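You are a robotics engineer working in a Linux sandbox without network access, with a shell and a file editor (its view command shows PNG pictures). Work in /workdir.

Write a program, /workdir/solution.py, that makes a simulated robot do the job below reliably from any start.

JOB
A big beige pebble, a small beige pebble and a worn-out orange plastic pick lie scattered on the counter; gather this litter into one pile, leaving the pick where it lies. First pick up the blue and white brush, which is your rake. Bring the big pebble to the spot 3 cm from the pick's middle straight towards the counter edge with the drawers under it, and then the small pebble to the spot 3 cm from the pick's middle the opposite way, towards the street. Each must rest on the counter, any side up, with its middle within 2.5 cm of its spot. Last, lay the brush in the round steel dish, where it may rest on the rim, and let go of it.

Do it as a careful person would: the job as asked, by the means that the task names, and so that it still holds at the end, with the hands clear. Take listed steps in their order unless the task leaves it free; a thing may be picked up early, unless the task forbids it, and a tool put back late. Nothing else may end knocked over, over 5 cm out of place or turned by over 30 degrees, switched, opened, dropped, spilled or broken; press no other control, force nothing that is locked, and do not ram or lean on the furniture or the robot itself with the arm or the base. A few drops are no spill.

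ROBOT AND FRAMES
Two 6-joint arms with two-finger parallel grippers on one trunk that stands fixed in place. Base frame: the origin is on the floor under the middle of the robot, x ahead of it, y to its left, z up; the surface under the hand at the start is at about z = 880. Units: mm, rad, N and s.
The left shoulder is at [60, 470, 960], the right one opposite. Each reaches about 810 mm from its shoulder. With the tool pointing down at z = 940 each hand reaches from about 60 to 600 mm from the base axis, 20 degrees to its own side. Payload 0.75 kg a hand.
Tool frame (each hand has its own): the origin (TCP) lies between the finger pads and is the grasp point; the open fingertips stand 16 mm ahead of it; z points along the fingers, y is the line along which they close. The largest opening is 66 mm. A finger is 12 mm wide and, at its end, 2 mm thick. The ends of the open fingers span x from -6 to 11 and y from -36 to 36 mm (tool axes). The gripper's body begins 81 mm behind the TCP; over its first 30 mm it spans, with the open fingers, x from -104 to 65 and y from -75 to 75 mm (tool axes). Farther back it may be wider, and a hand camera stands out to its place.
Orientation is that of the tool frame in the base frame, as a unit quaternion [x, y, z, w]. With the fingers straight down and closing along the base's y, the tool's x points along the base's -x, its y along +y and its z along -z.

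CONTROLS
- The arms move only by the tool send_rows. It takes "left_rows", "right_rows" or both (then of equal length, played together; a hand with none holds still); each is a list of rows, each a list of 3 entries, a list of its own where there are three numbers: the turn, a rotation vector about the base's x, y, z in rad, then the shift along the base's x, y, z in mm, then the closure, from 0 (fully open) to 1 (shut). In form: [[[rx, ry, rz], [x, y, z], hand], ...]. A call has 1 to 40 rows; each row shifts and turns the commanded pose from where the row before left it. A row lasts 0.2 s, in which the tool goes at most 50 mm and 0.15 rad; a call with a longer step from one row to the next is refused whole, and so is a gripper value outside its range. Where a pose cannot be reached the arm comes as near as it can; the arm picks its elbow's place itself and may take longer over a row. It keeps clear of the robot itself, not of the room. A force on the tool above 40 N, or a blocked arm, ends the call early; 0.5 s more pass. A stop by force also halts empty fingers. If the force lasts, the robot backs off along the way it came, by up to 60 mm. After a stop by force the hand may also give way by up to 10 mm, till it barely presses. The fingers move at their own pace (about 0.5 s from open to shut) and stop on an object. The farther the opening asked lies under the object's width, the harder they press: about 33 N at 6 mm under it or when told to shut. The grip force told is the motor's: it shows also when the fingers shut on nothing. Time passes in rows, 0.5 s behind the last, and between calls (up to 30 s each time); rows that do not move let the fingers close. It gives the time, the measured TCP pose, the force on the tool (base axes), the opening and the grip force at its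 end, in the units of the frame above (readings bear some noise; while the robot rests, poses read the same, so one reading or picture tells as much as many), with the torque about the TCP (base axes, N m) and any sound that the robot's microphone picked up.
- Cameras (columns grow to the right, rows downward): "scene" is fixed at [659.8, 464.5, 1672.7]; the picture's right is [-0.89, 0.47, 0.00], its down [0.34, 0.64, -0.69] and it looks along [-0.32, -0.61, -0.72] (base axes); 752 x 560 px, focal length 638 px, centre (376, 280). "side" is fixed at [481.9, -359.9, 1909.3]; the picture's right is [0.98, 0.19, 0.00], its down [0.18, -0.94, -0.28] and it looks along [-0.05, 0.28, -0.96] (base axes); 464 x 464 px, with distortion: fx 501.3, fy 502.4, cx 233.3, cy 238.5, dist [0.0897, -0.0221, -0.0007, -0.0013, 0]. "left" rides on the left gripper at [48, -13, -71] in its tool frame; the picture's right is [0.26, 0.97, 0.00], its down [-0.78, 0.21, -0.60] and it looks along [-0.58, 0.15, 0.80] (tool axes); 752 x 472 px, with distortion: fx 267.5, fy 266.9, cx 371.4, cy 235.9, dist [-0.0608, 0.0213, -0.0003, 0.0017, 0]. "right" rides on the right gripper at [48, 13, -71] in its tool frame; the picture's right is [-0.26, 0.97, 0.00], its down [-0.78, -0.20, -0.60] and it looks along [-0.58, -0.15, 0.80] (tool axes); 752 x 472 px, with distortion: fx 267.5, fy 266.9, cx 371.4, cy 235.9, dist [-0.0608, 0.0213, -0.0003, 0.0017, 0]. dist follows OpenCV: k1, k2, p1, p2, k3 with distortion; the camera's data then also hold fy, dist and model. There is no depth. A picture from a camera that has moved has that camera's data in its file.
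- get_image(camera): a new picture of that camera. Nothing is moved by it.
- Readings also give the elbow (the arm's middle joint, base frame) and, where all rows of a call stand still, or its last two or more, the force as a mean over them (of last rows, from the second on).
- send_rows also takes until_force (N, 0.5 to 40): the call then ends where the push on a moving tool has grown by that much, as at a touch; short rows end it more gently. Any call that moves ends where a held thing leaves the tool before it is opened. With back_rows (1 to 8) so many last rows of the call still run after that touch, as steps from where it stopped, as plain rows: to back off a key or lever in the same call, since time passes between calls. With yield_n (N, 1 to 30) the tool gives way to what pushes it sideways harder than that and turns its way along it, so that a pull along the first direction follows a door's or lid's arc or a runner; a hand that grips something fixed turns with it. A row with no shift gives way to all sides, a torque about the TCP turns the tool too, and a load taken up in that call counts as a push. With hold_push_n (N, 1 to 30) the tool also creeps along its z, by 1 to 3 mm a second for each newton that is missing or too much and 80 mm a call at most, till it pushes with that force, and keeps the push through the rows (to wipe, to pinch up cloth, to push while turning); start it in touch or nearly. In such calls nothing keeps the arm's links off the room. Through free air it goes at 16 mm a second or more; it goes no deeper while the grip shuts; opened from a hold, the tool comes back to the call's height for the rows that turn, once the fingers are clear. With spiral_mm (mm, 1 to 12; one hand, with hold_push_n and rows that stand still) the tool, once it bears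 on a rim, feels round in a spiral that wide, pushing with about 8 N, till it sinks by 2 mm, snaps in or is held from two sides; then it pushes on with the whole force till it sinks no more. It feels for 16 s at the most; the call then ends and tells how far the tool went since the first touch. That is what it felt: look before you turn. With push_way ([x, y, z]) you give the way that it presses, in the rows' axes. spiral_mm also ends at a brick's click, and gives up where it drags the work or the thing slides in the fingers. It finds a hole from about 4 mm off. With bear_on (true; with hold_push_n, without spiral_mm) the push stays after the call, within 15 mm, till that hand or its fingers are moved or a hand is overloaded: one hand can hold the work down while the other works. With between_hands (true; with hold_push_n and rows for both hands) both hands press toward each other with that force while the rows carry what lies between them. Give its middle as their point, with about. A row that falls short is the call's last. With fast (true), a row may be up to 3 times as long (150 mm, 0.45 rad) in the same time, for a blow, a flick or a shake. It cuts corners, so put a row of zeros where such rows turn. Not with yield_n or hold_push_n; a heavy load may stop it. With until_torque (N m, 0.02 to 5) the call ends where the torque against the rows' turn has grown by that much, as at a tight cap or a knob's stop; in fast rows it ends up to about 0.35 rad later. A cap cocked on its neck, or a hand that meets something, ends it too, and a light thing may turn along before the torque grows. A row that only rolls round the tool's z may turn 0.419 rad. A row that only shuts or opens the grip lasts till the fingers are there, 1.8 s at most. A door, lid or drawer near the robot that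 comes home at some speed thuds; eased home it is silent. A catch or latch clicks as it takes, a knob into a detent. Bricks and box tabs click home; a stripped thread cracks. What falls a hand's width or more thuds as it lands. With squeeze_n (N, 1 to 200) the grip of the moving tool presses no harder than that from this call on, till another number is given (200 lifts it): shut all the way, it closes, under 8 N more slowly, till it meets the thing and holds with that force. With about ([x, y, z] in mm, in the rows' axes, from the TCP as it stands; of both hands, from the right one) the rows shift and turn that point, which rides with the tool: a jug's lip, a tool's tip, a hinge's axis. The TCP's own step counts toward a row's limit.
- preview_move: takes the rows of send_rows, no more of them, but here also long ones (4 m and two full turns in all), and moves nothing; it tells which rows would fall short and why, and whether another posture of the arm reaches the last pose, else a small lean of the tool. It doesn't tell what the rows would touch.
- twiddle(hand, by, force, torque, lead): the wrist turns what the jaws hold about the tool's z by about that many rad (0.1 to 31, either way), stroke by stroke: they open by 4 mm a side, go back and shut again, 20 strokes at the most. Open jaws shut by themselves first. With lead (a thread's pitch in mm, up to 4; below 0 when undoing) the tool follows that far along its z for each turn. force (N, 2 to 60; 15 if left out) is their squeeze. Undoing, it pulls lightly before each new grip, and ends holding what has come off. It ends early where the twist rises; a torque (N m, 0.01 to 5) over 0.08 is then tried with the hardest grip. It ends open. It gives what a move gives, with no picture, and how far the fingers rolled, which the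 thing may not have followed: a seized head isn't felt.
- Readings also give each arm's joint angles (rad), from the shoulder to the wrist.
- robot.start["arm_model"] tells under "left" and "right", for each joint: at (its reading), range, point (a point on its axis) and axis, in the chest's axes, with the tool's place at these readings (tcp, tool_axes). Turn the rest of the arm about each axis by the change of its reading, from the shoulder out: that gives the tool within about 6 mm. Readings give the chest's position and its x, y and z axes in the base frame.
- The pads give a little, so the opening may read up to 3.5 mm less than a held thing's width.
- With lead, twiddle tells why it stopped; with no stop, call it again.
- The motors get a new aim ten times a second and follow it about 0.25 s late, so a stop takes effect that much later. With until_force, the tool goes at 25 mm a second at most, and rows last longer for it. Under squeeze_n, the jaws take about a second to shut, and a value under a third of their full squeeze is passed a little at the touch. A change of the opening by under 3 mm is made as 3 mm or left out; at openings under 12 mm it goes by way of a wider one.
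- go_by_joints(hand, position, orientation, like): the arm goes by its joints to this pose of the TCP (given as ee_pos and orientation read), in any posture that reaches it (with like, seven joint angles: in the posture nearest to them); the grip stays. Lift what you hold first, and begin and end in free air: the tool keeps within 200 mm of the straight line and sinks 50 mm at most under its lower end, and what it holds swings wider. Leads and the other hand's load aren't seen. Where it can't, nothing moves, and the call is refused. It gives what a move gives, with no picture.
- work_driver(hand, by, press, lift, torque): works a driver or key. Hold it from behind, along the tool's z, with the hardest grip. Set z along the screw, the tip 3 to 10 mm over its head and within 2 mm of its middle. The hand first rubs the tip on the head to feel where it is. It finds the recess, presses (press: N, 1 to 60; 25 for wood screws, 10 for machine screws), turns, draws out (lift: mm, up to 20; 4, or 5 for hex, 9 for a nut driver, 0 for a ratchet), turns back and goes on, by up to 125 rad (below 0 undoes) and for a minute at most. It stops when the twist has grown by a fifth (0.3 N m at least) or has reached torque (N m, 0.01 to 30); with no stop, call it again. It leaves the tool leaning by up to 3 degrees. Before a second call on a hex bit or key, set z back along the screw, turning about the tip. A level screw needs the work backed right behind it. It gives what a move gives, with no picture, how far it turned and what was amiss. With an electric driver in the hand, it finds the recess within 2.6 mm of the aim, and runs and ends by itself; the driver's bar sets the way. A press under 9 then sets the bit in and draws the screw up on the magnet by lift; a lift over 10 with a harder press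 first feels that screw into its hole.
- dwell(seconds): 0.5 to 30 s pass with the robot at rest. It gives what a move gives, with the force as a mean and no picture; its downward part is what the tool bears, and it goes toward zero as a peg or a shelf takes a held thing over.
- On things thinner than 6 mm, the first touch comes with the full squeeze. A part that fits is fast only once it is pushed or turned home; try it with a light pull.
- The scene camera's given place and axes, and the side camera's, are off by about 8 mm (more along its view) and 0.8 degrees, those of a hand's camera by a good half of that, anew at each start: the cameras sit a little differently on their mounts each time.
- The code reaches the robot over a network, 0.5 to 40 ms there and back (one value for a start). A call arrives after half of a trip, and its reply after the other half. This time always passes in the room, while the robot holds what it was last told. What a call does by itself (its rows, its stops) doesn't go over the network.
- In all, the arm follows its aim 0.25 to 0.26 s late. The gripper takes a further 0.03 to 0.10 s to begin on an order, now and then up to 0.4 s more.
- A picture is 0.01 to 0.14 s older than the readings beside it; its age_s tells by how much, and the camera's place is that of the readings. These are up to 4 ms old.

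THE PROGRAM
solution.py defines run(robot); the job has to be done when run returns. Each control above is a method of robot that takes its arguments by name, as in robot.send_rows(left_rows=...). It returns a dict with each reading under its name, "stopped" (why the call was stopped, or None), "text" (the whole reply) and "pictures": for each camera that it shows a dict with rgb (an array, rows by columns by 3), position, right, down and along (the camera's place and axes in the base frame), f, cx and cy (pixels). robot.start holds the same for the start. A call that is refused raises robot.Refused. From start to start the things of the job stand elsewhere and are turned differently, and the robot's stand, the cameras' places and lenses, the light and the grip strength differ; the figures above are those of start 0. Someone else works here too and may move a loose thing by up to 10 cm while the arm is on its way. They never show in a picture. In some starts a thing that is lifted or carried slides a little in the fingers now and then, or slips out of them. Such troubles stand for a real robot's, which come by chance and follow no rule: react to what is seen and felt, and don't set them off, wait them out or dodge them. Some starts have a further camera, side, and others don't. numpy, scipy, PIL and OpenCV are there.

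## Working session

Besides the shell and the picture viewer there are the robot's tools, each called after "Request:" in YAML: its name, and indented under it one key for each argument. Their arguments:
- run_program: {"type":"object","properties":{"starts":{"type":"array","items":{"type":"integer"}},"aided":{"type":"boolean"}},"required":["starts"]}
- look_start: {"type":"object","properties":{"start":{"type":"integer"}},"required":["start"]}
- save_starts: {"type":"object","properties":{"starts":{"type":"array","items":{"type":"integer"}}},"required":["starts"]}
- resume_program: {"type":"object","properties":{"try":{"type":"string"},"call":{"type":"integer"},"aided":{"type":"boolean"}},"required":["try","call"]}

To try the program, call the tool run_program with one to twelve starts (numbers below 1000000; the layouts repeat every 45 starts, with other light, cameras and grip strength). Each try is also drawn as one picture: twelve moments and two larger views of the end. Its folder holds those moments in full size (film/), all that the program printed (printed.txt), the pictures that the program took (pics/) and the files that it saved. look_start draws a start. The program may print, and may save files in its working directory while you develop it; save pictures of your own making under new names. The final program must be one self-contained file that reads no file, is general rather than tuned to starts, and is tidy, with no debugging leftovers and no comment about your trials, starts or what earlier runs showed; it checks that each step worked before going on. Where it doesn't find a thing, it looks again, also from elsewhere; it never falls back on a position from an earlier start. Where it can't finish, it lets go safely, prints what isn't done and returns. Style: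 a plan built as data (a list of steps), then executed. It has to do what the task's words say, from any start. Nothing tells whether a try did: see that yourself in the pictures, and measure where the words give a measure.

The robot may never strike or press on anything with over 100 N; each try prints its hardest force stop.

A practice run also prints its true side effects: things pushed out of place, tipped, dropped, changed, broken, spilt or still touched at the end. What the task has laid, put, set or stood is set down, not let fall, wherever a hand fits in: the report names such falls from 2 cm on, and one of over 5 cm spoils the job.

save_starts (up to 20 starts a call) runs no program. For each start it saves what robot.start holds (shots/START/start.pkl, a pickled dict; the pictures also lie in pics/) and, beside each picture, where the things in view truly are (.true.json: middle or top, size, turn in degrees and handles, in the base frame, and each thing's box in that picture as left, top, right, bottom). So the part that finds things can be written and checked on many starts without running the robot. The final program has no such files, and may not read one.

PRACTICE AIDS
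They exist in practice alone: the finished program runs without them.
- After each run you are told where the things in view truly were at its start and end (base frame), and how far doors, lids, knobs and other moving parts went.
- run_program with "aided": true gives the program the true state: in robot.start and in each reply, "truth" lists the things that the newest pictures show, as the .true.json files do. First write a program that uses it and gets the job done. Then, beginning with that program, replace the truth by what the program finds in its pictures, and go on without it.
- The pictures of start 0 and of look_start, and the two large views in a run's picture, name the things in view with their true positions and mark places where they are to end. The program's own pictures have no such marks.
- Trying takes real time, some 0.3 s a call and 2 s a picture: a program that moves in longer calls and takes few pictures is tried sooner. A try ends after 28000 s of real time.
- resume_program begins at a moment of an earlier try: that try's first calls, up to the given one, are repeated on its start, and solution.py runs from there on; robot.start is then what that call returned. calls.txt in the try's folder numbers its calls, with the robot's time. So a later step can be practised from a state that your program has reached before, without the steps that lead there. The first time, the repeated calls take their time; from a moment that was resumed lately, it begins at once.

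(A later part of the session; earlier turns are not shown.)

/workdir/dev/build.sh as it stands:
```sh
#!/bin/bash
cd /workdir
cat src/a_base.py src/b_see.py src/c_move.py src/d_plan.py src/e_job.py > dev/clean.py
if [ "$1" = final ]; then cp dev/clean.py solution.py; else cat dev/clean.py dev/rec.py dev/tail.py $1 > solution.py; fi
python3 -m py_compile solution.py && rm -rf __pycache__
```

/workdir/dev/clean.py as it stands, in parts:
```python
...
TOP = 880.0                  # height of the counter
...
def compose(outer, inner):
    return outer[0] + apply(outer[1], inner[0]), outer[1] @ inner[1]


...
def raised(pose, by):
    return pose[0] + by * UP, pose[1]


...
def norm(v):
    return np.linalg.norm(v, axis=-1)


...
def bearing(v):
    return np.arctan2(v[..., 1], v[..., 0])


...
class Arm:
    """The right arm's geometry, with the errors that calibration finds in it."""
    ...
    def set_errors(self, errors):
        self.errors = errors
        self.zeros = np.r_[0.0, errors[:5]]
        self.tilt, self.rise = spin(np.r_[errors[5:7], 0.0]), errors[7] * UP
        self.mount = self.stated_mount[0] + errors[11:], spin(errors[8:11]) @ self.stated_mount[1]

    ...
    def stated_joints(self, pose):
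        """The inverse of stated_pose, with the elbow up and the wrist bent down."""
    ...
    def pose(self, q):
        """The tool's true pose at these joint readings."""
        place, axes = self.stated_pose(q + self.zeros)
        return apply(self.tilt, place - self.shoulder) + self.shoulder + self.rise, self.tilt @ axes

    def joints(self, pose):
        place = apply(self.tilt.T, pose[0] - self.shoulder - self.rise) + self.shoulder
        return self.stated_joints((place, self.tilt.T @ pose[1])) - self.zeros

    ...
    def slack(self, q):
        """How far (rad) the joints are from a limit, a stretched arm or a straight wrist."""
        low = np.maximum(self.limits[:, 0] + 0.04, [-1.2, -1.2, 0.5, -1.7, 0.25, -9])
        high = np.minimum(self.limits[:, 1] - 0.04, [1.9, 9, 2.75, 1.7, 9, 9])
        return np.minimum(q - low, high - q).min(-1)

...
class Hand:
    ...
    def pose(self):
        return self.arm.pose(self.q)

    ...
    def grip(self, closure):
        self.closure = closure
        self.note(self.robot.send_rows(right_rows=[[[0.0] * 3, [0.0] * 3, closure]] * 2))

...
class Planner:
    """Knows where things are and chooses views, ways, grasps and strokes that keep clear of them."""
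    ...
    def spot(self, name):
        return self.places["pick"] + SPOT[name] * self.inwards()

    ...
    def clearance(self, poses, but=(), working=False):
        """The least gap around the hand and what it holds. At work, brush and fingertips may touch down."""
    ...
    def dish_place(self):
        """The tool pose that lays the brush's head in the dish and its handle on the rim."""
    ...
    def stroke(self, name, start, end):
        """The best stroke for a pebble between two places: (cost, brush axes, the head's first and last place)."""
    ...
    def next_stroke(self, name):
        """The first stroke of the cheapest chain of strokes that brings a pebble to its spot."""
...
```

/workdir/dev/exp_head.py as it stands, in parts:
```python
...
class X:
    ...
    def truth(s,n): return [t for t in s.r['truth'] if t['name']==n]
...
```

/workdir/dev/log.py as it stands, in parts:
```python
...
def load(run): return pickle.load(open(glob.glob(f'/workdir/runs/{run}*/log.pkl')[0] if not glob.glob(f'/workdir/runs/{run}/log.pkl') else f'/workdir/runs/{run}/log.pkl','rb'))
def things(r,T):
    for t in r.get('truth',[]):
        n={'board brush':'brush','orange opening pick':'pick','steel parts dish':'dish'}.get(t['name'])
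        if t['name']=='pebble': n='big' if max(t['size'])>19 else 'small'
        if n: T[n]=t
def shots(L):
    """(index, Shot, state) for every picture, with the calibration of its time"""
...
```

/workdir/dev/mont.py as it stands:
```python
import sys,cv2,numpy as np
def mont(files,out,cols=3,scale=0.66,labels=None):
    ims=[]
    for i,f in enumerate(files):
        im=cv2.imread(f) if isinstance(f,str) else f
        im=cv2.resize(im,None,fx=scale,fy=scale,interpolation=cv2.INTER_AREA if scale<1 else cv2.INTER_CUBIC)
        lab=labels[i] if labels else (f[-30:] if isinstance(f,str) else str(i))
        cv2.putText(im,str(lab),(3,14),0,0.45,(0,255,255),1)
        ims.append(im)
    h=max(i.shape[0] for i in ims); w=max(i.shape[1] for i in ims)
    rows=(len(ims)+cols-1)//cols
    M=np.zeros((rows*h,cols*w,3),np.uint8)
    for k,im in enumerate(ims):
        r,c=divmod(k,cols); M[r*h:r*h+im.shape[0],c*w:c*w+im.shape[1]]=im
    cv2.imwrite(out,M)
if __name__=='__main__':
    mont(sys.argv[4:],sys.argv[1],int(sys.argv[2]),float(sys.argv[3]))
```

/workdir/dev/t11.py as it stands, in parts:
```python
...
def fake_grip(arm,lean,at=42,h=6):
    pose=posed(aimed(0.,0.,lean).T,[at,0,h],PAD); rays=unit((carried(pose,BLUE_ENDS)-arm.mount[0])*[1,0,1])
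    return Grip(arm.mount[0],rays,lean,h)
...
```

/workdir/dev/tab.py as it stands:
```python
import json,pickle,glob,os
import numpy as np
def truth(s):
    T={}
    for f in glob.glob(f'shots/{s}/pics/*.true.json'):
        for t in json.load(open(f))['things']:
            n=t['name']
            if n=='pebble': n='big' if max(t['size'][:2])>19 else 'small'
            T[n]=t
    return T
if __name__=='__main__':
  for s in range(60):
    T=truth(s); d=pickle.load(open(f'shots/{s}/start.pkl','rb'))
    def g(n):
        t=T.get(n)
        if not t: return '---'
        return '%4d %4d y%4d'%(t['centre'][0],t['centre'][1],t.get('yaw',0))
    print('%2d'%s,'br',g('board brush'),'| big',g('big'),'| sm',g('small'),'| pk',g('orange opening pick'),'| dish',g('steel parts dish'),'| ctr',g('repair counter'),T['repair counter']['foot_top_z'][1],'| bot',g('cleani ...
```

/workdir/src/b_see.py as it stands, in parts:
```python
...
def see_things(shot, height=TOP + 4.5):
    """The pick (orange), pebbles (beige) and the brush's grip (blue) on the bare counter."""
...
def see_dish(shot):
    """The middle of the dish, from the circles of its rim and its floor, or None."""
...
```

View /workdir/view/a.png

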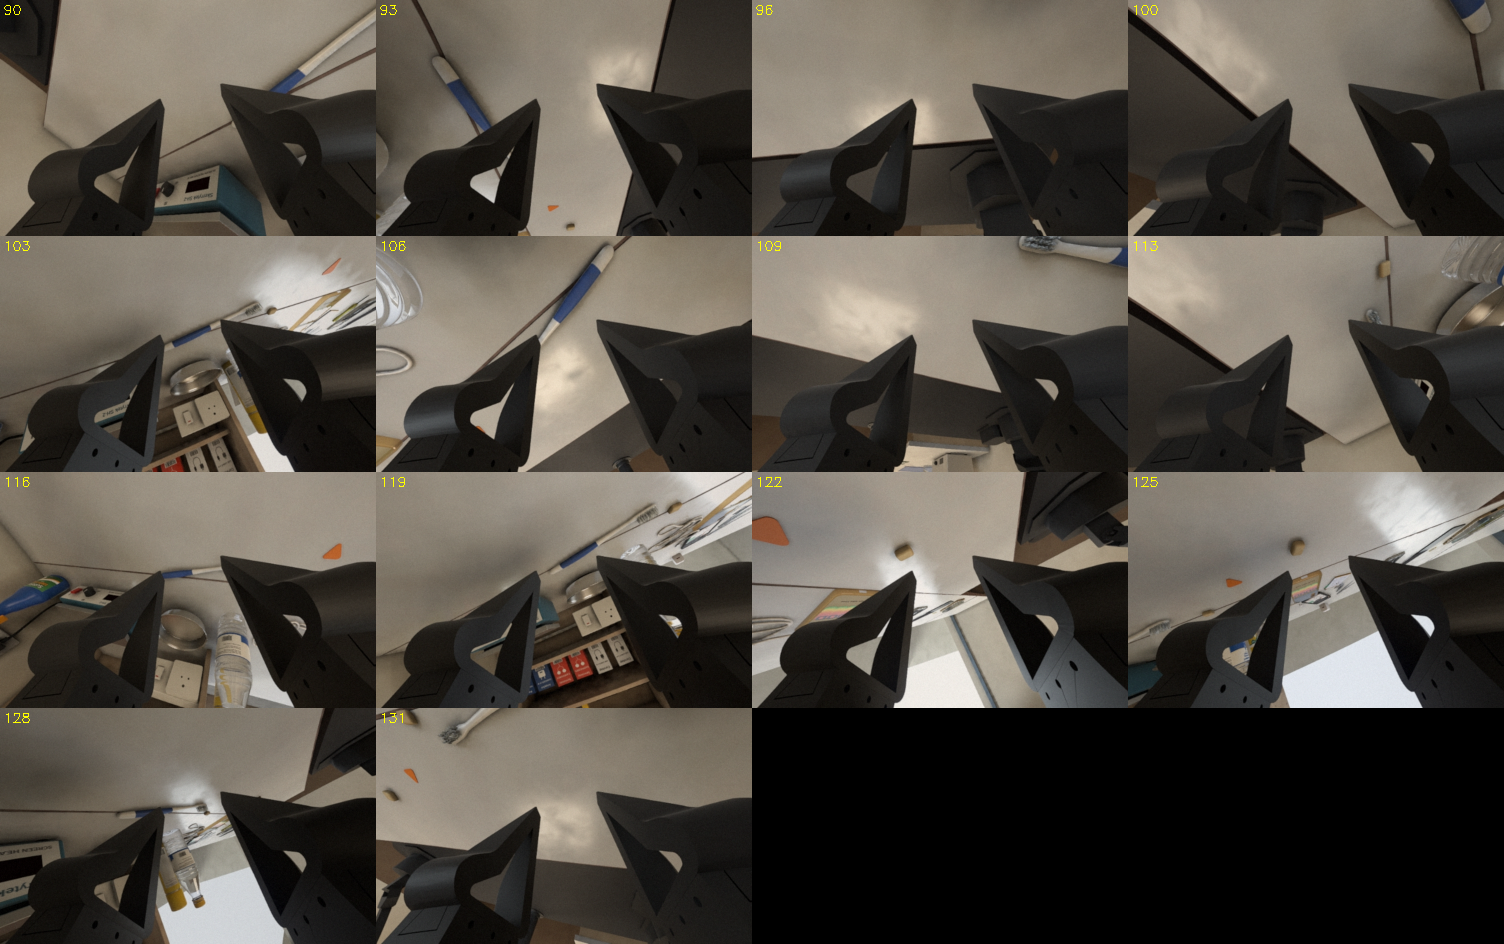

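```bash
cd /workdir && dev/build.sh && python3 dev/t13.py 009_start1 009_start2 009_start5; python3 dev/log.py 009_start5 55 150 2 | cut -c1-170 | head -70
```

```text
009_start1 
  NEW span -622.3: -26.4/20(-9) -2.7/58(+17) 
  NEW span -575.9: -25.3/22(-9) -18.0/49(+44) 
  NEW span 72.0: 40.3/36(-0) 
  NEW span 72.4: 40.2/37(+1) 40.2/37(+1) 40.3/37(+0) 40.3/37(+1) 40.5/38(+1) 42.7/37(+1) 42.6/38(+1) 48.4/37(-1) 46.8/37(+2) None None None 48.8/36(-0) None 51.3/37(+2) None 46.4/48(+10) 48.7/38(+2) 48.4/38(+2) None 
009_start2 
  NEW span 76.8: 40.6/32(-0) 
  NEW span 74.7: 40.3/34(+1) None 
  NEW span 75.9: 40.3/34(+1) 
  NEW span 75.3: 37.8/33(+1) 
  NEW span 74.4: 34.7/38(-0) 34.6/38(-1) 34.7/38(-2) 34.8/38(-2) 34.8/38(-0) 35.0/38(-2) 35.0/38(+1) 34.9/39(-1) 34.9/39(-1) 34.9/39(-1) 35.0/38(-0) 34.8/38(-1) 34.8/38(-0) 34.9/38(-1) 34.9/38(+1) 
009_start5 
  NEW span 72.6: 40.5/38(-0) 
  NEW span 73.0: 40.4/35(+1) 
  NEW span 72.5: 40.1/35(+1) 
  NEW span 74.2: 40.5/34(-0) 
  NEW span 73.8: 40.3/37(+2) 
  NEW span 73.7: 40.6/28(-0) 
  NEW span 73.1: 31.9/39(-0) 33.4/39(+1) 33.4/39(+1) 36.5/39(+1) 32.5/40(+1) 32.4/40(-0) 32.4/40(-1) 32.5/40(-0) 32.5/40(+1) 32.5/40(+1) 32.7/40(-0) 32.7/40(+0) 32.7/40(+0) 35.2/40(+2) 35.2/40(+0) 35.2/40(+2) 35.3/40(-0) 40.6/39(+3) 43.1/38(+2) 
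 55  99s rows 21 close 0.00 w 66.0 F [-23.1, -8.4, -16.8] None 
 57  99s look z1147 w66.0  br 340,-230,888 y5 t0 foot0 
 58  99s find_dish big 412,0 small 349,82 pick 361,-124 brush 299,-233 dish 664,-266 
 59 100s rows 2 close 0.30 w 46.1 F [-1.7, -0.2, 3.7] None 
 60 103s rows 12 close 0.30 w 46.1 F [13.4, 13.2, 1.3] None 
 62 103s look z971 w46.1  br 340,-230,888 y5 t0 foot0 
 63 103s find big 412,0 small 349,82 pick 361,-124 brush 299,-232 dish 664,-266 
 64 108s rows 23 close 0.30 w 46.1 F [4.1, 12.4, 0.1] None 
 66 108s look z955 w46.1  br 340,-230,888 y5 t0 foot0 
 67 110s rows 4 close 0.30 w 46.1 F [-1.6, 1.6, 7.0] None 
 68 110s go z914.7 err [-0.7 -0.4  0.9] br 340,-230,888 y5 t0 foot0 
 69 111s rows 4 close 0.30 w 46.1 F [-1.5, 2.8, 7.0] None 
 70 111s go z902.7 err [ 0.5 -0.7  0.6] br 340,-230,888 y5 t0 foot0 
 71 113s rows 4 close 0.30 w 46.3 F [-3.9, 1.3, 13.9] None 
 72 113s go z897.2 err [ 0.9 -0.4  0.6] br 340,-230,888 y5 t0 foot0 
 73 114s rows 2 close 1.00 w 13.7 F [-6.3, -3.6, 8.7] None 
 75 115s rows 6 close 1.00 w 13.7 F [2.6, -0.5, -10.7] None 
 76 115s go z941.7 err [-0.   1.4 -2.5] br 340,-230,929 y5 t3 foot39 
 77 118s rows 10 close 1.00 w 0.0 F [1.1, 2.6, 1.3] stopped in row 8 (right hand): the held thing left the tool; the commanded pose is now the measured one    TRUE big 41
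 78 119s rows 2 close 0.30 w 46.1 F [-1.2, -2.4, -2.5] None 
 79 120s rows 3 close 0.30 w 46.1 F [0.3, -1.7, -9.0] None 
 80 121s rows 2 close 0.30 w 46.1 F [0.9, -1.2, -9.2] None 
 81 123s rows 7 close 0.30 w 46.1 F [8.1, 11.3, -0.9] None 
 83 123s look z975 w46.1  br 384,-137,888 y19 t11 foot-1 
 84 128s rows 22 close 0.30 w 46.1 F [9.5, 13.6, 1.4] None 
 86 128s look z979 w46.1  br 384,-137,888 y19 t11 foot-1 
 87 137s rows 40 close 0.30 w 46.1 F [12.8, 7.7, 3.3] None 
 88 139s rows 9 close 0.30 w 46.1 F [12.6, 6.3, 2.5] None 
 90 139s look z977 w46.1  br 384,-137,888 y19 t11 foot-1 
 91 143s rows 13 close 0.30 w 46.1 F [-22.7, -21.3, -10.4] None 
 93 143s look z1010 w46.1  br 384,-137,888 y19 t11 foot-1 
 94 150s rows 31 close 0.30 w 46.1 F [-15.8, -20.1, -8.7] None 
 96 150s look z1015 w46.1  br 384,-137,888 y19 t11 foot-1 
 97 150s find big 412,0 small 349,82 pick 355,-119 brush 345,-147 dish 664,-266 
 98 155s rows 23 close 0.30 w 46.1 F [7.5, 13.4, 0.1] None 
100 155s look z957 w46.1  br 384,-137,888 y19 t11 foot-1 
101 156s rows 4 close 0.30 w 46.1 F [-0.7, 3.6, 7.9] None 
102 156s go z914.7 err [ 0.1 -0.6  0.5] br 384,-137,888 y19 t11 foot-1 
103 158s rows 4 close 0.30 w 46.1 F [-0.6, -1.5, 3.7] None 
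104 158s go z902.7 err [-1.4 -0.3 -1.3] br 384,-137,888 y19 t11 foot-1 
105 159s rows 3 close 0.30 w 46.1 F [-0.3, 3.9, 7.3] None 
106 159s go z897.2 err [-0.5 -0.1  2.5] br 384,-137,888 y19 t11 foot-1 
107 160s rows 2 close 1.00 w 13.7 F [-0.5, -0.6, 4.7] None 
109 161s rows 2 close 0.30 w 46.8 F [0.7, -1.0, 1.0] None 
110 162s rows 2 close 0.30 w 46.8 F [-0.2, -1.1, 0.4] None 
111 164s rows 7 close 0.30 w 46.8 F [-0.4, -0.3, -11.4] None 
112 165s rows 2 close 0.30 w 46.8 F [0.5, 0.0, -9.7] None 
113 169s rows 15 close 0.30 w 46.8 F [-10.2, -9.0, -5.1] None 
115 169s look z970 w46.8  br 383,-137,888 y20 t0 foot0 
116 169s find big 412,0 small 349,82 pick 355,-120 brush 345,-148 dish 664,-266 
117 173s rows 15 close 0.30 w 46.8 F [6.5, 13.9, 0.0] None 
119 173s look z957 w46.8  br 383,-137,888 y20 t0 foot0 
120 174s rows 4 close 0.30 w 46.8 F [1.4, 3.3, 7.4] None 
121 174s go z914.7 err [0.5 0.5 1.5] br 383,-137,888 y20 t0 foot0 
122 175s rows 4 close 0.30 w 46.8 F [0.7, 3.7, 6.8] None 
123 175s go z902.7 err [ 1.   0.4 -2.1] br 383,-137,888 y20 t0 foot0 
124 176s rows 3 close 0.30 w 46.8 F [1.4, 2.3, 5.9] None 
125 176s go z897.2 err [-1.4  0.3  0.8] br 383,-137,888 y20 t0 foot0 
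126 178s rows 2 close 1.00 w 13.7 F [-1.1, 5.0, 5.9] None 
128 180s rows 2 close 0.30 w 46.6 F [0.4, -1.9, 0.3] None 
129 181s rows 2 close 0.30 w 46.6 F [-0.5, -3.3, -0.3] None 
130 183s rows 7 close 0.30 w 46.6 F [0.1, -0.4, -11.3] None 
131 184s rows 2 close 0.30 w 46.6 F [0.6, -0.2, -9.0] None 
132 186s rows 11 close 0.30 w 46.6 F [-10.4, -10.5, -5.7] None 
134 186s look z982 w46.6  br 383,-135,888 y20 t0 foot0 
135 186s find big 412,0 small 349,82 pick 355,-119 brush 344,-146 dish 664,-266 
136 189s rows 11 close 0.30 w 46.6 F [7.0, 14.4, -1.2] None 
138 189s look z956 w46.6  br 383,-135,888 y20 t0 foot0 
139 191s rows 4 close 0.30 w 46.6 F [0.6, 2.8, 6.3] None 
140 191s go z914.7 err [-0.5 -0.   1.2] br 383,-135,888 y20 t0 foot0 
```

```bash
cd /workdir && cat > dev/t15.py <<'E'
exec(open('dev/t11.py').read().split("for s in")[0])
for s in map(int,sys.argv[1:]):
    T=truth(s); arm=Arm(pickle.load(open(f'shots/{s}/start.pkl','rb'))); o='%2d dish %d,%d '%(s,*T['steel parts dish']['centre'][:2])
    for lean in (0.3,0.45,0.6):
        P=Planner(arm); P.headroom=0
        P.edge=(T['repair counter']['centre'][0]-403,0.)
        for k,n in dict(big='big',small='small',pick='orange opening pick',dish='steel parts dish').items(): P.places[k]=np.array(T[n]['centre'][:2],float)
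        P.places['pick']+=[2.3,0]
        P.grip=fake_grip(arm,lean,38); o+=' || '
        try:
            for name in('big','small'):
                C=0
                for k in range(12):
                    if norm(P.places[name]-P.spot(name))<10: break
                    axes,first,last,end=P.next_stroke(name); C+=P.stroke(name,P.places[name],end)[0]
                    P.places[name]=end
                o+='%d:%.0f '%(k,C)
        except Trouble as e: o+='RAKE-TROUBLE '
        try:
            d=P.dish_place(); B=compose(d,P.grip.pose); o+='h%.0f s%.0f tip %.0f clr %.0f sl %.2f'%(np.degrees(bearing(B[1][:,0])),np.degrees(-np.arcsin(B[1][2,0])),norm((B[0]+190*B[1][:,0])[:2]-P.places['dish']),P.clearance(d,['dish'],True),arm.slack(arm.joints(raised(d,55))))
        except Trouble as e: o+='DISH-TROUBLE'
    print(o,flush=True)
E
(python3 dev/t15.py $(seq 0 2 44) > /tmp/a.txt &  python3 dev/t15.py $(seq 1 2 44) > /tmp/b.txt; wait); sort -n /tmp/a.txt /tmp/b.txt
```

```text
 0 dish 701,-174  || 4:6 3:6 DISH-TROUBLE || 4:6 3:6 h5 s8 tip 44 clr 14 sl 0.06 || 4:6 3:6 h-5 s8 tip 56 clr 28 sl 0.13
 1 dish 576,-262  || 3:6 2:4 h-18 s17 tip 56 clr 33 sl 0.59 || 3:6 2:4 h-28 s17 tip 56 clr 34 sl 0.63 || 3:6 2:4 h-37 s17 tip 56 clr 30 sl 0.60
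 2 dish 645,-222  || 2:3 3:5 h9 s17 tip 44 clr 18 sl 0.16 || 2:3 2:4 h0 s8 tip 56 clr 22 sl 0.61 || 2:3 2:4 h-5 s11 tip 56 clr 29 sl 0.68
 3 dish 724,-204  || 2:3 3:6 DISH-TROUBLE || 2:3 3:6 h14 s8 tip 44 clr 3 sl 0.10 || 2:3 3:6 h0 s8 tip 50 clr 20 sl 0.25
 4 dish 664,-200  || 6:15 4:7 h14 s11 tip 44 clr 12 sl 0.18 || 7:15 4:6 h9 s17 tip 44 clr 16 sl 0.22 || 6:14 4:6 h0 s8 tip 56 clr 20 sl 0.63
 5 dish 668,-264  || 3:5 3:5 h14 s17 tip 44 clr 17 sl 0.11 || 3:5 3:5 h14 s17 tip 44 clr 15 sl 0.45 || 3:5 3:5 h0 s8 tip 56 clr 20 sl 0.79
 6 dish 581,-162  || 5:13 2:4 h-9 s17 tip 56 clr 41 sl 0.15 || 6:12 2:4 h-18 s17 tip 56 clr 44 sl 0.24 || 6:11 2:4 h-28 s17 tip 56 clr 37 sl 0.19
 7 dish 654,-262  || 7:12 6:12 h0 s17 tip 56 clr 28 sl 0.06 || 7:11 5:10 h-9 s17 tip 56 clr 34 sl 0.32 || 7:11 5:10 h-18 s17 tip 56 clr 34 sl 0.42
 8 dish 588,-226  || 2:3 5:43 h-9 s17 tip 56 clr 35 sl 0.45 || 2:3 5:43 h-18 s17 tip 56 clr 37 sl 0.54 || 2:3 5:49 h-28 s17 tip 56 clr 34 sl 0.54
 9 dish 647,-207  || 2:4 2:3 h14 s17 tip 44 clr 17 sl 0.07 || 3:5 2:3 h0 s8 tip 56 clr 22 sl 0.54 || 3:4 2:3 h-5 s11 tip 56 clr 28 sl 0.61
10 dish 567,-212  || 3:6 3:4 h-23 s17 tip 56 clr 36 sl 0.40 || 3:6 3:4 h-32 s17 tip 56 clr 35 sl 0.40 || 3:6 3:4 h-37 s17 tip 56 clr 36 sl 0.40
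11 dish 640,-214  || 3:6 2:5 h0 s8 tip 50 clr 22 sl 0.42 || 3:6 2:4 h0 s11 tip 56 clr 22 sl 0.53 || 3:6 2:4 h-5 s14 tip 56 clr 28 sl 0.60
12 dish 579,-189  || 2:3 3:7 h-18 s17 tip 56 clr 30 sl 0.23 || 2:3 2:6 h-28 s17 tip 56 clr 31 sl 0.26 || 2:3 3:6 h-32 s17 tip 56 clr 34 sl 0.29
13 dish 640,-245  || 3:4 6:11 h0 s17 tip 56 clr 37 sl 0.15 || 3:4 6:11 h-18 s17 tip 56 clr 35 sl 0.23 || 3:4 6:11 h-28 s17 tip 56 clr 34 sl 0.27
14 dish 523,-154  || 2:3 3:8 h-37 s17 tip 56 clr 45 sl 0.17 || 2:3 3:8 h-37 s17 tip 56 clr 45 sl 0.24 || 2:3 3:8 h-41 s17 tip 56 clr 42 sl 0.16
15 dish 640,-145  || 3:6 3:5 h14 s8 tip 56 clr 26 sl 0.12 || 3:6 3:5 h9 s14 tip 56 clr 34 sl 0.16 || 3:6 3:5 h0 s17 tip 56 clr 53 sl 0.23
16 dish 688,-173  || 3:5 3:6 DISH-TROUBLE || 3:5 3:6 h0 s8 tip 50 clr 28 sl 0.05 || 3:4 3:5 h0 s14 tip 56 clr 25 sl 0.07
17 dish 566,-239  || 2:4 2:4 h-23 s17 tip 56 clr 37 sl 0.52 || 2:4 2:4 h-32 s17 tip 56 clr 36 sl 0.53 || 2:4 2:4 h-41 s17 tip 56 clr 31 sl 0.46
18 dish 648,-265  || 3:6 3:7 h9 s17 tip 44 clr 18 sl 0.32 || 4:6 3:7 h0 s8 tip 56 clr 21 sl 0.72 || 3:6 3:7 h-5 s11 tip 56 clr 27 sl 0.79
19 dish 661,-169  || 2:3 3:8 h14 s11 tip 44 clr 12 sl 0.00 || 2:3 3:8 h0 s8 tip 44 clr 21 sl 0.35 || 2:3 3:7 h0 s11 tip 56 clr 20 sl 0.43
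20 dish 583,-228  || 4:11 1:2 h-14 s17 tip 56 clr 33 sl 0.46 || 4:11 1:2 h-23 s17 tip 56 clr 35 sl 0.51 || 4:11 1:2 h-32 s17 tip 56 clr 32 sl 0.49
21 dish 648,-277  || 4:7 3:5 h9 s17 tip 44 clr 18 sl 0.36 || 4:7 3:5 h0 s8 tip 56 clr 21 sl 0.75 || 4:7 3:5 h-5 s11 tip 56 clr 27 sl 0.81
22 dish 632,-254  || 3:5 3:5 h0 s8 tip 56 clr 23 sl 0.58 || 3:5 3:5 h0 s14 tip 56 clr 23 sl 0.62 || 3:5 3:5 h-5 s17 tip 56 clr 29 sl 0.70
23 dish 626,-216  || 4:5 4:45 h0 s11 tip 56 clr 23 sl 0.39 || 3:5 4:44 h0 s17 tip 56 clr 23 sl 0.44 || 3:5 4:44 h-5 s17 tip 56 clr 35 sl 0.61
24 dish 616,-188  || 2:3 3:5 h0 s14 tip 56 clr 25 sl 0.22 || 2:3 3:5 h-5 s17 tip 56 clr 30 sl 0.34 || 2:3 3:5 h-9 s17 tip 56 clr 37 sl 0.50
25 dish 602,-165  || 4:11 3:6 h0 s17 tip 56 clr 29 sl 0.06 || 4:8 3:6 h-9 s17 tip 56 clr 36 sl 0.25 || 4:8 3:6 h-18 s17 tip 56 clr 36 sl 0.29
26 dish 574,-217  || 4:9 3:6 h-18 s17 tip 56 clr 35 sl 0.43 || 4:9 3:6 h-28 s17 tip 56 clr 36 sl 0.45 || 5:9 3:6 h-37 s17 tip 56 clr 32 sl 0.39
27 dish 666,-210  || 3:5 3:5 h0 s8 tip 56 clr 31 sl 0.10 || 3:5 3:5 h0 s14 tip 56 clr 31 sl 0.19 || 3:5 3:5 h-9 s17 tip 56 clr 37 sl 0.23
28 dish 590,-145  || 2:4 2:5 h5 s17 tip 56 clr 29 sl 0.10 || 2:4 2:5 h-9 s17 tip 56 clr 48 sl 0.21 || 2:5 2:5 h-18 s17 tip 56 clr 41 sl 0.24
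29 dish 608,-273  || 2:3 3:12 h-32 s17 tip 56 clr 30 sl 0.25 || 2:3 3:12 h-37 s17 tip 56 clr 36 sl 0.33 || 2:3 3:12 h-41 s17 tip 56 clr 38 sl 0.35
30 dish 667,-214  || 3:6 2:3 h14 s14 tip 44 clr 15 sl 0.04 || 3:6 2:3 h9 s17 tip 44 clr 16 sl 0.26 || 3:6 2:3 h0 s8 tip 56 clr 20 sl 0.66
31 dish 597,-271  || 2:5 4:7 h-5 s17 tip 56 clr 33 sl 0.58 || 2:5 3:7 h-14 s17 tip 56 clr 34 sl 0.69 || 2:5 3:7 h-23 s17 tip 56 clr 34 sl 0.73
32 dish 701,-270  || 3:6 2:3 h0 s8 tip 44 clr 21 sl 0.16 || 3:6 2:3 h0 s8 tip 56 clr 21 sl 0.38 || 3:6 2:3 h0 s14 tip 56 clr 21 sl 0.44
33 dish 721,-219  || 2:2 4:8 DISH-TROUBLE || 2:2 4:8 h0 s8 tip 44 clr 19 sl 0.03 || 2:2 4:8 h0 s8 tip 50 clr 20 sl 0.35
34 dish 661,-153  || 3:8 2:3 h9 s8 tip 44 clr 25 sl 0.01 || 3:7 2:3 h5 s11 tip 56 clr 29 sl 0.07 || 3:7 2:3 h5 s17 tip 56 clr 28 sl 0.16
35 dish 605,-256  || 3:4 5:9 h0 s17 tip 56 clr 27 sl 0.50 || 3:4 5:9 h-9 s17 tip 56 clr 33 sl 0.64 || 3:4 5:9 h-18 s17 tip 56 clr 33 sl 0.70
36 dish 595,-209  || 3:7 3:6 h-5 s17 tip 56 clr 35 sl 0.36 || 3:7 3:6 h-14 s17 tip 56 clr 36 sl 0.47 || 3:7 3:6 h-23 s17 tip 56 clr 36 sl 0.50
37 dish 607,-226  || 4:7 3:9 h-18 s17 tip 56 clr 52 sl 0.19 || 4:7 3:7 h-28 s17 tip 56 clr 48 sl 0.25 || 3:6 3:7 h-37 s17 tip 56 clr 42 sl 0.18
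38 dish 609,-272  || 3:6 2:3 h0 s17 tip 56 clr 25 sl 0.53 || 3:6 2:3 h-5 s17 tip 56 clr 36 sl 0.70 || 3:6 2:3 h-14 s17 tip 56 clr 36 sl 0.78
39 dish 679,-176  || 4:7 3:4 h18 s8 tip 44 clr 8 sl 0.05 || 4:7 3:4 h0 s8 tip 56 clr 29 sl 0.12 || 4:7 3:4 h0 s14 tip 56 clr 29 sl 0.20
40 dish 578,-227  || 2:3 3:8 h-18 s17 tip 56 clr 31 sl 0.44 || 2:3 3:8 h-28 s17 tip 56 clr 32 sl 0.48 || 2:3 4:7 h-32 s17 tip 56 clr 35 sl 0.51
41 dish 630,-279  || 3:5 2:4 h0 s8 tip 56 clr 24 sl 0.66 || 3:5 2:4 h0 s14 tip 56 clr 24 sl 0.70 || 3:6 2:4 h-5 s17 tip 56 clr 31 sl 0.78
42 dish 581,-266  || 4:8 5:8 h-14 s17 tip 56 clr 35 sl 0.60 || 4:8 5:8 h-23 s17 tip 56 clr 37 sl 0.67 || 4:8 5:8 h-32 s17 tip 56 clr 33 sl 0.66
43 dish 633,-213  || 3:6 2:4 h0 s8 tip 56 clr 23 sl 0.43 || 3:6 2:4 h0 s14 tip 56 clr 23 sl 0.48 || 3:6 3:5 h-5 s17 tip 56 clr 28 sl 0.56
44 dish 612,-266  || 6:10 3:6 h0 s17 tip 56 clr 24 sl 0.49 || 6:10 3:6 h-5 s17 tip 56 clr 34 sl 0.66 || 6:10 3:6 h-14 s17 tip 56 clr 33 sl 0.75
```

```bash
cd /workdir && for r in 009_start1 009_start2 009_start5; do python3 - $r <<'E'
import sys
exec(open('dev/log.py').read().split("if __name__")[0])
L=load(sys.argv[1]); arm=Arm(L[0][2]); print(sys.argv[1]); T={}
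idx=[i for i,(n,k,r) in enumerate(L) if n=='send_rows' and 'right_rows' in k and k['right_rows'][0][2]==1 and np.abs(k['right_rows'][0][1]).sum()==0 and len(k['right_rows'])==2]
for i,(n,k,r) in enumerate(L):
    if 'errors' in k: arm.set_errors(k['errors'])
    things(r,T)
    if n=='send_rows' and any(j-4<=i<=j+3 for j in idx):
        q=arm.stated_joints((np.array(r['right_ee_pos']),Rotation.from_quat(r['right_orientation']).as_matrix())); p=arm.pose(q)
        print(i,'c%.1f w%.1f z%.1f lean%.2f'%(k['right_rows'][0][2],r['right_width'],p[0][2]-880,np.arctan2(-p[1][2,0],-p[1][2,2])),r['right_wrist_force'],(r['stopped'] or '')[:60],T['board brush' if 0 else 'brush']['centre'])
E
done | cut -c1-150
```

```text
009_start1
68 c0.3 w46.1 z22.8 lean0.70 [1.5, 3.3, 6.2]  [383.0, -311.0, 888.0]
70 c0.3 w45.7 z18.2 lean0.70 [-3.3, -0.4, 8.9]  [383.0, -311.0, 888.0]
72 c1.0 w13.7 z18.2 lean0.71 [-2.7, -0.4, 9.1]  [383.0, -311.0, 889.0]
74 c1.0 w13.7 z59.2 lean0.70 [-0.7, -0.9, -10.1]  [383.0, -310.0, 928.0]
102 c0.3 w46.6 z22.6 lean0.70 [2.5, 3.6, 7.8]  [392.0, -391.0, 888.0]
104 c0.3 w46.4 z18.6 lean0.70 [0.8, 2.2, 10.7]  [392.0, -391.0, 888.0]
106 c1.0 w13.7 z18.4 lean0.71 [0.8, 2.7, 10.4]  [392.0, -391.0, 889.0]
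108 c1.0 w13.7 z59.0 lean0.69 [-0.6, 0.0, -10.5]  [391.0, -393.0, 928.0]
133 c0.3 w46.6 z23.0 lean0.70 [2.1, 4.2, 5.1]  [317.0, -262.0, 888.0]
135 c0.3 w46.6 z18.3 lean0.70 [4.4, 5.0, 9.1]  [317.0, -262.0, 888.0]
137 c1.0 w13.7 z18.2 lean0.70 [6.9, 9.9, 12.7]  [317.0, -262.0, 889.0]
139 c0.3 w46.6 z18.5 lean0.70 [-1.5, -0.7, -1.1]  [318.0, -262.0, 888.0]
140 c0.3 w46.6 z18.5 lean0.70 [-0.6, -1.7, -0.5]  [318.0, -262.0, 888.0]
152 c0.3 w46.6 z22.9 lean0.70 [2.2, 4.0, 5.5]  [318.0, -262.0, 888.0]
154 c0.3 w46.6 z18.1 lean0.70 [11.9, 17.3, 14.9]  [318.0, -262.0, 888.0]
156 c1.0 w13.7 z18.2 lean0.70 [0.5, 1.6, 10.2]  [318.0, -262.0, 889.0]
158 c1.0 w13.7 z58.7 lean0.70 [-2.4, -2.2, -9.1]  [319.0, -263.0, 929.0]
009_start2
68 c0.3 w46.0 z22.7 lean0.70 [-0.2, 2.1, 8.1]  [331.0, -377.0, 888.0]
70 c0.3 w45.5 z18.7 lean0.70 [-3.8, 1.9, 14.7]  [331.0, -377.0, 888.0]
72 c1.0 w13.8 z18.7 lean0.71 [-1.1, -1.8, 11.8]  [331.0, -377.0, 889.0]
74 c0.3 w38.9 z18.9 lean0.71 [-3.2, -0.4, 1.2] stopped in row 1 (right hand): the force on the tool passed  [331.0, -377.0, 888.0]
75 c0.3 w45.8 z19.2 lean0.71 [-1.8, -0.1, 3.1]  [331.0, -377.0, 888.0]
87 c0.3 w45.8 z21.7 lean0.70 [-1.4, 2.4, 8.6]  [331.0, -377.0, 888.0]
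89 c0.3 w45.4 z18.7 lean0.70 [-2.7, 1.0, 12.0]  [331.0, -377.0, 888.0]
91 c1.0 w13.8 z18.7 lean0.70 [-2.5, 8.5, 10.3]  [332.0, -376.0, 889.0]
93 c0.3 w36.7 z19.1 lean0.71 [-3.4, -6.3, 3.8] stopped in row 1 (right hand): the force on the tool passed  [332.0, -375.0, 888.0]
94 c0.3 w45.1 z19.1 lean0.71 [-9.9, -10.2, 6.4]  [331.0, -379.0, 888.0]
106 c0.3 w46.0 z23.6 lean0.70 [-0.8, 3.7, 8.6]  [331.0, -379.0, 888.0]
108 c0.3 w45.5 z18.8 lean0.70 [-4.5, 1.9, 15.1]  [331.0, -379.0, 888.0]
110 c1.0 w13.8 z18.8 lean0.71 [-0.6, 3.5, 11.9]  [331.0, -379.0, 889.0]
112 c0.3 w31.6 z19.8 lean0.71 [-3.2, -3.2, 3.2] stopped in row 1 (right hand): the force on the tool passed  [330.0, -384.0, 888.0]
113 c0.3 w46.4 z19.4 lean0.71 [-3.4, -1.5, 2.4]  [330.0, -385.0, 888.0]
125 c0.3 w46.4 z21.8 lean0.70 [0.4, 4.4, 6.8]  [330.0, -385.0, 888.0]
127 c0.3 w46.1 z19.1 lean0.70 [-5.8, 2.4, 11.9]  [330.0, -385.0, 888.0]
129 c1.0 w13.8 z19.0 lean0.70 [-2.0, -2.2, 8.9]  [330.0, -385.0, 889.0]
131 c0.3 w40.1 z19.3 lean0.71 [-3.0, -2.4, 3.3] stopped in row 1 (right hand): the force on the tool passed  [330.0, -386.0, 888.0]
132 c0.3 w46.2 z19.6 lean0.71 [-4.4, -0.5, 3.2]  [330.0, -386.0, 888.0]
144 c0.3 w46.2 z23.1 lean0.70 [-2.1, 3.1, 7.9]  [330.0, -386.0, 888.0]
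146 c0.3 w46.4 z18.9 lean0.71 [-8.5, 2.3, 18.4]  [330.0, -386.0, 888.0]
148 c1.0 w23.5 z19.2 lean0.70 [-4.0, -5.6, 1.3] stopped in row 1 (right hand): the force on the tool passed  [330.0, -385.0, 888.0]
150 c0.3 w46.5 z19.2 lean0.70 [-2.3, 0.1, 1.5]  [330.0, -385.0, 888.0]
151 c0.3 w46.5 z19.2 lean0.70 [-1.2, -0.2, 3.3]  [330.0, -385.0, 888.0]
163 c0.3 w46.5 z22.0 lean0.65 [-0.6, 2.6, 7.7]  [330.0, -385.0, 888.0]
165 c0.3 w45.8 z19.2 lean0.66 [-6.5, -9.1, 14.0]  [330.0, -385.0, 888.0]
167 c1.0 w13.8 z19.1 lean0.66 [-1.9, 0.8, 10.5]  [331.0, -384.0, 889.0]
169 c0.3 w28.8 z19.7 lean0.66 [-2.7, -4.7, 3.8] stopped in row 1 (right hand): the force on the tool passed  [330.0, -386.0, 888.0]
170 c0.3 w46.3 z19.5 lean0.66 [-2.8, -9.0, 3.0]  [331.0, -385.0, 888.0]
182 c0.3 w46.8 z22.5 lean0.60 [1.0, 0.9, 7.8]  [331.0, -385.0, 888.0]
184 c0.3 w45.8 z19.0 lean0.60 [-10.2, 0.5, 18.7]  [331.0, -385.0, 888.0]
186 c1.0 w13.8 z18.9 lean0.61 [-6.0, 4.8, 13.9]  [331.0, -386.0, 889.0]
188 c1.0 w13.8 z60.7 lean0.59 [-0.2, 0.3, -12.2]  [331.0, -386.0, 930.0]
009_start5
69 c0.3 w46.1 z23.4 lean0.70 [-1.5, 2.8, 7.0]  [340.0, -230.0, 888.0]
71 c0.3 w46.3 z17.9 lean0.71 [-3.9, 1.3, 13.9]  [340.0, -230.0, 888.0]
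73 c1.0 w13.7 z17.7 lean0.71 [-6.3, -3.6, 8.7]  [340.0, -231.0, 889.0]
75 c1.0 w13.7 z59.3 lean0.69 [2.6, -0.5, -10.7]  [340.0, -230.0, 929.0]
103 c0.3 w46.1 z21.5 lean0.70 [-0.6, -1.5, 3.7]  [384.0, -137.0, 888.0]
105 c0.3 w46.1 z19.8 lean0.71 [-0.3, 3.9, 7.3]  [384.0, -137.0, 888.0]
107 c1.0 w13.7 z19.0 lean0.71 [-0.5, -0.6, 4.7]  [384.0, -137.0, 889.0]
109 c0.3 w46.8 z19.2 lean0.71 [0.7, -1.0, 1.0]  [383.0, -137.0, 888.0]
110 c0.3 w46.8 z19.2 lean0.71 [-0.2, -1.1, 0.4]  [383.0, -137.0, 888.0]
122 c0.3 w46.8 z20.7 lean0.70 [0.7, 3.7, 6.8]  [383.0, -137.0, 888.0]
124 c0.3 w46.8 z18.1 lean0.70 [1.4, 2.3, 5.9]  [383.0, -137.0, 888.0]
126 c1.0 w13.7 z18.1 lean0.70 [-1.1, 5.0, 5.9]  [383.0, -136.0, 889.0]
128 c0.3 w46.6 z18.1 lean0.70 [0.4, -1.9, 0.3]  [383.0, -135.0, 888.0]
129 c0.3 w46.6 z18.2 lean0.70 [-0.5, -3.3, -0.3]  [383.0, -135.0, 888.0]
141 c0.3 w46.6 z22.7 lean0.70 [0.3, 3.4, 7.1]  [383.0, -135.0, 888.0]
143 c0.3 w46.6 z18.1 lean0.70 [-3.9, -0.3, 9.9]  [383.0, -135.0, 888.0]
145 c1.0 w13.7 z17.9 lean0.70 [-1.5, 1.6, 7.6]  [383.0, -134.0, 889.0]
147 c0.3 w46.6 z18.1 lean0.71 [-0.8, -0.6, -0.8]  [383.0, -134.0, 888.0]
148 c0.3 w46.8 z18.0 lean0.71 [-1.3, -0.3, -0.4]  [383.0, -134.0, 888.0]
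160 c0.3 w46.8 z18.5 lean0.69 [-2.5, -4.1, 2.4]  [383.0, -134.0, 888.0]
162 c0.3 w46.8 z18.6 lean0.71 [1.8, 0.9, 5.0]  [383.0, -134.0, 888.0]
164 c1.0 w13.7 z18.2 lean0.70 [0.5, 0.3, 3.2]  [383.0, -134.0, 888.0]
166 c0.3 w46.6 z18.6 lean0.71 [0.9, 1.3, 6.1]  [382.0, -132.0, 888.0]
167 c0.3 w46.6 z18.2 lean0.70 [1.1, 1.4, 6.5]  [382.0, -132.0, 888.0]
179 c0.3 w46.6 z22.0 lean0.70 [0.1, 3.2, 7.1]  [382.0, -132.0, 888.0]
181 c0.3 w46.6 z18.0 lean0.71 [-1.2, 2.9, 8.3]  [382.0, -132.0, 888.0]
183 c1.0 w13.2 z18.0 lean0.71 [-1.7, 3.7, 8.0]  [383.0, -132.0, 889.0]
185 c1.0 w13.2 z60.5 lean0.69 [0.8, 0.6, -10.2]  [383.0, -132.0, 930.0]
200 c0.3 w46.3 z24.4 lean0.55 [1.4, 3.3, 7.0]  [401.0, -126.0, 888.0]
202 c0.3 w46.3 z21.2 lean0.56 [-1.2, 0.4, 12.9]  [401.0, -126.0, 888.0]
204 c1.0 w13.9 z19.3 lean0.56 [1.5, 1.5, 9.9]  [401.0, -126.0, 889.0]
206 c1.0 w13.7 z63.8 lean0.55 [0.6, -0.1, -10.2]  [398.0, -124.0, 932.0]
```

```bash
cd /workdir && cat > dev/t16.py <<'E'
exec(open('dev/log.py').read().split("if __name__")[0])
ims=[];labs=[]
for run in sys.argv[1:]:
    L=load(run); T={}
    for n,k,r in L: things(r,T)
    S=shots(L); print(run,T['dish']['centre'],T['brush']['centre'],T['brush']['yaw'],T['brush']['tilt'])
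    for i,s,st in S[-3:]:
        print('  ',i,see_dish(s),[(x.kind,x.xy,x.whole,round(np.degrees(x.heading))) for x in see_things(s,TOP+47) if x.kind=='brush'])
        ims.append(s.rgb[...,::-1]); labs.append('%s %d'%(run,i))
mont(ims[:16],'view/a.png',3,0.66,labs)
E
python3 dev/t16.py 009_start1 009_start2 009_start5
```

```text
009_start1 [576.0, -262.0, 901.0] [553.0, -244.0, 922.0] -33.0 14
   332 (array([ 577., -257.]), np.float64(0.6624412868287665)) []
   336 (array([ 571., -256.]), np.float64(0.618112621733385)) [('brush', array([ 525.7, -530.7]), np.False_, -72)]
   350 (array([ 574., -255.]), np.float64(0.7960289666997818)) [('brush', array([ 517.7, -218.2]), np.False_, -34)]
009_start2 [645.0, -222.0, 901.0] [606.0, -220.0, 923.0] -6.0 14
   300 (array([ 651., -206.]), np.float64(0.8021778806149438)) []
   304 (array([ 664., -482.]), np.float64(0.3418964630572155)) [('brush', array([707.5,  23.3]), np.False_, -41)]
   318 (array([ 646., -208.]), np.float64(0.6346773900749028)) [('brush', array([ 576.7, -201.7]), np.False_, -8)]
009_start5 [668.0, -264.0, 901.0] [633.0, -264.0, 922.0] 0.0 14
   376 (array([ 665., -263.]), np.float64(0.8657280884267402)) []
   380 (array([ 667., -262.]), np.float64(0.5674439304820185)) [('brush', array([737.2,  -6.1]), np.False_, -22)]
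   394 (array([ 666., -264.]), np.float64(0.8119877134179126)) [('brush', array([ 592.2, -263.4]), np.False_, -2)]
```

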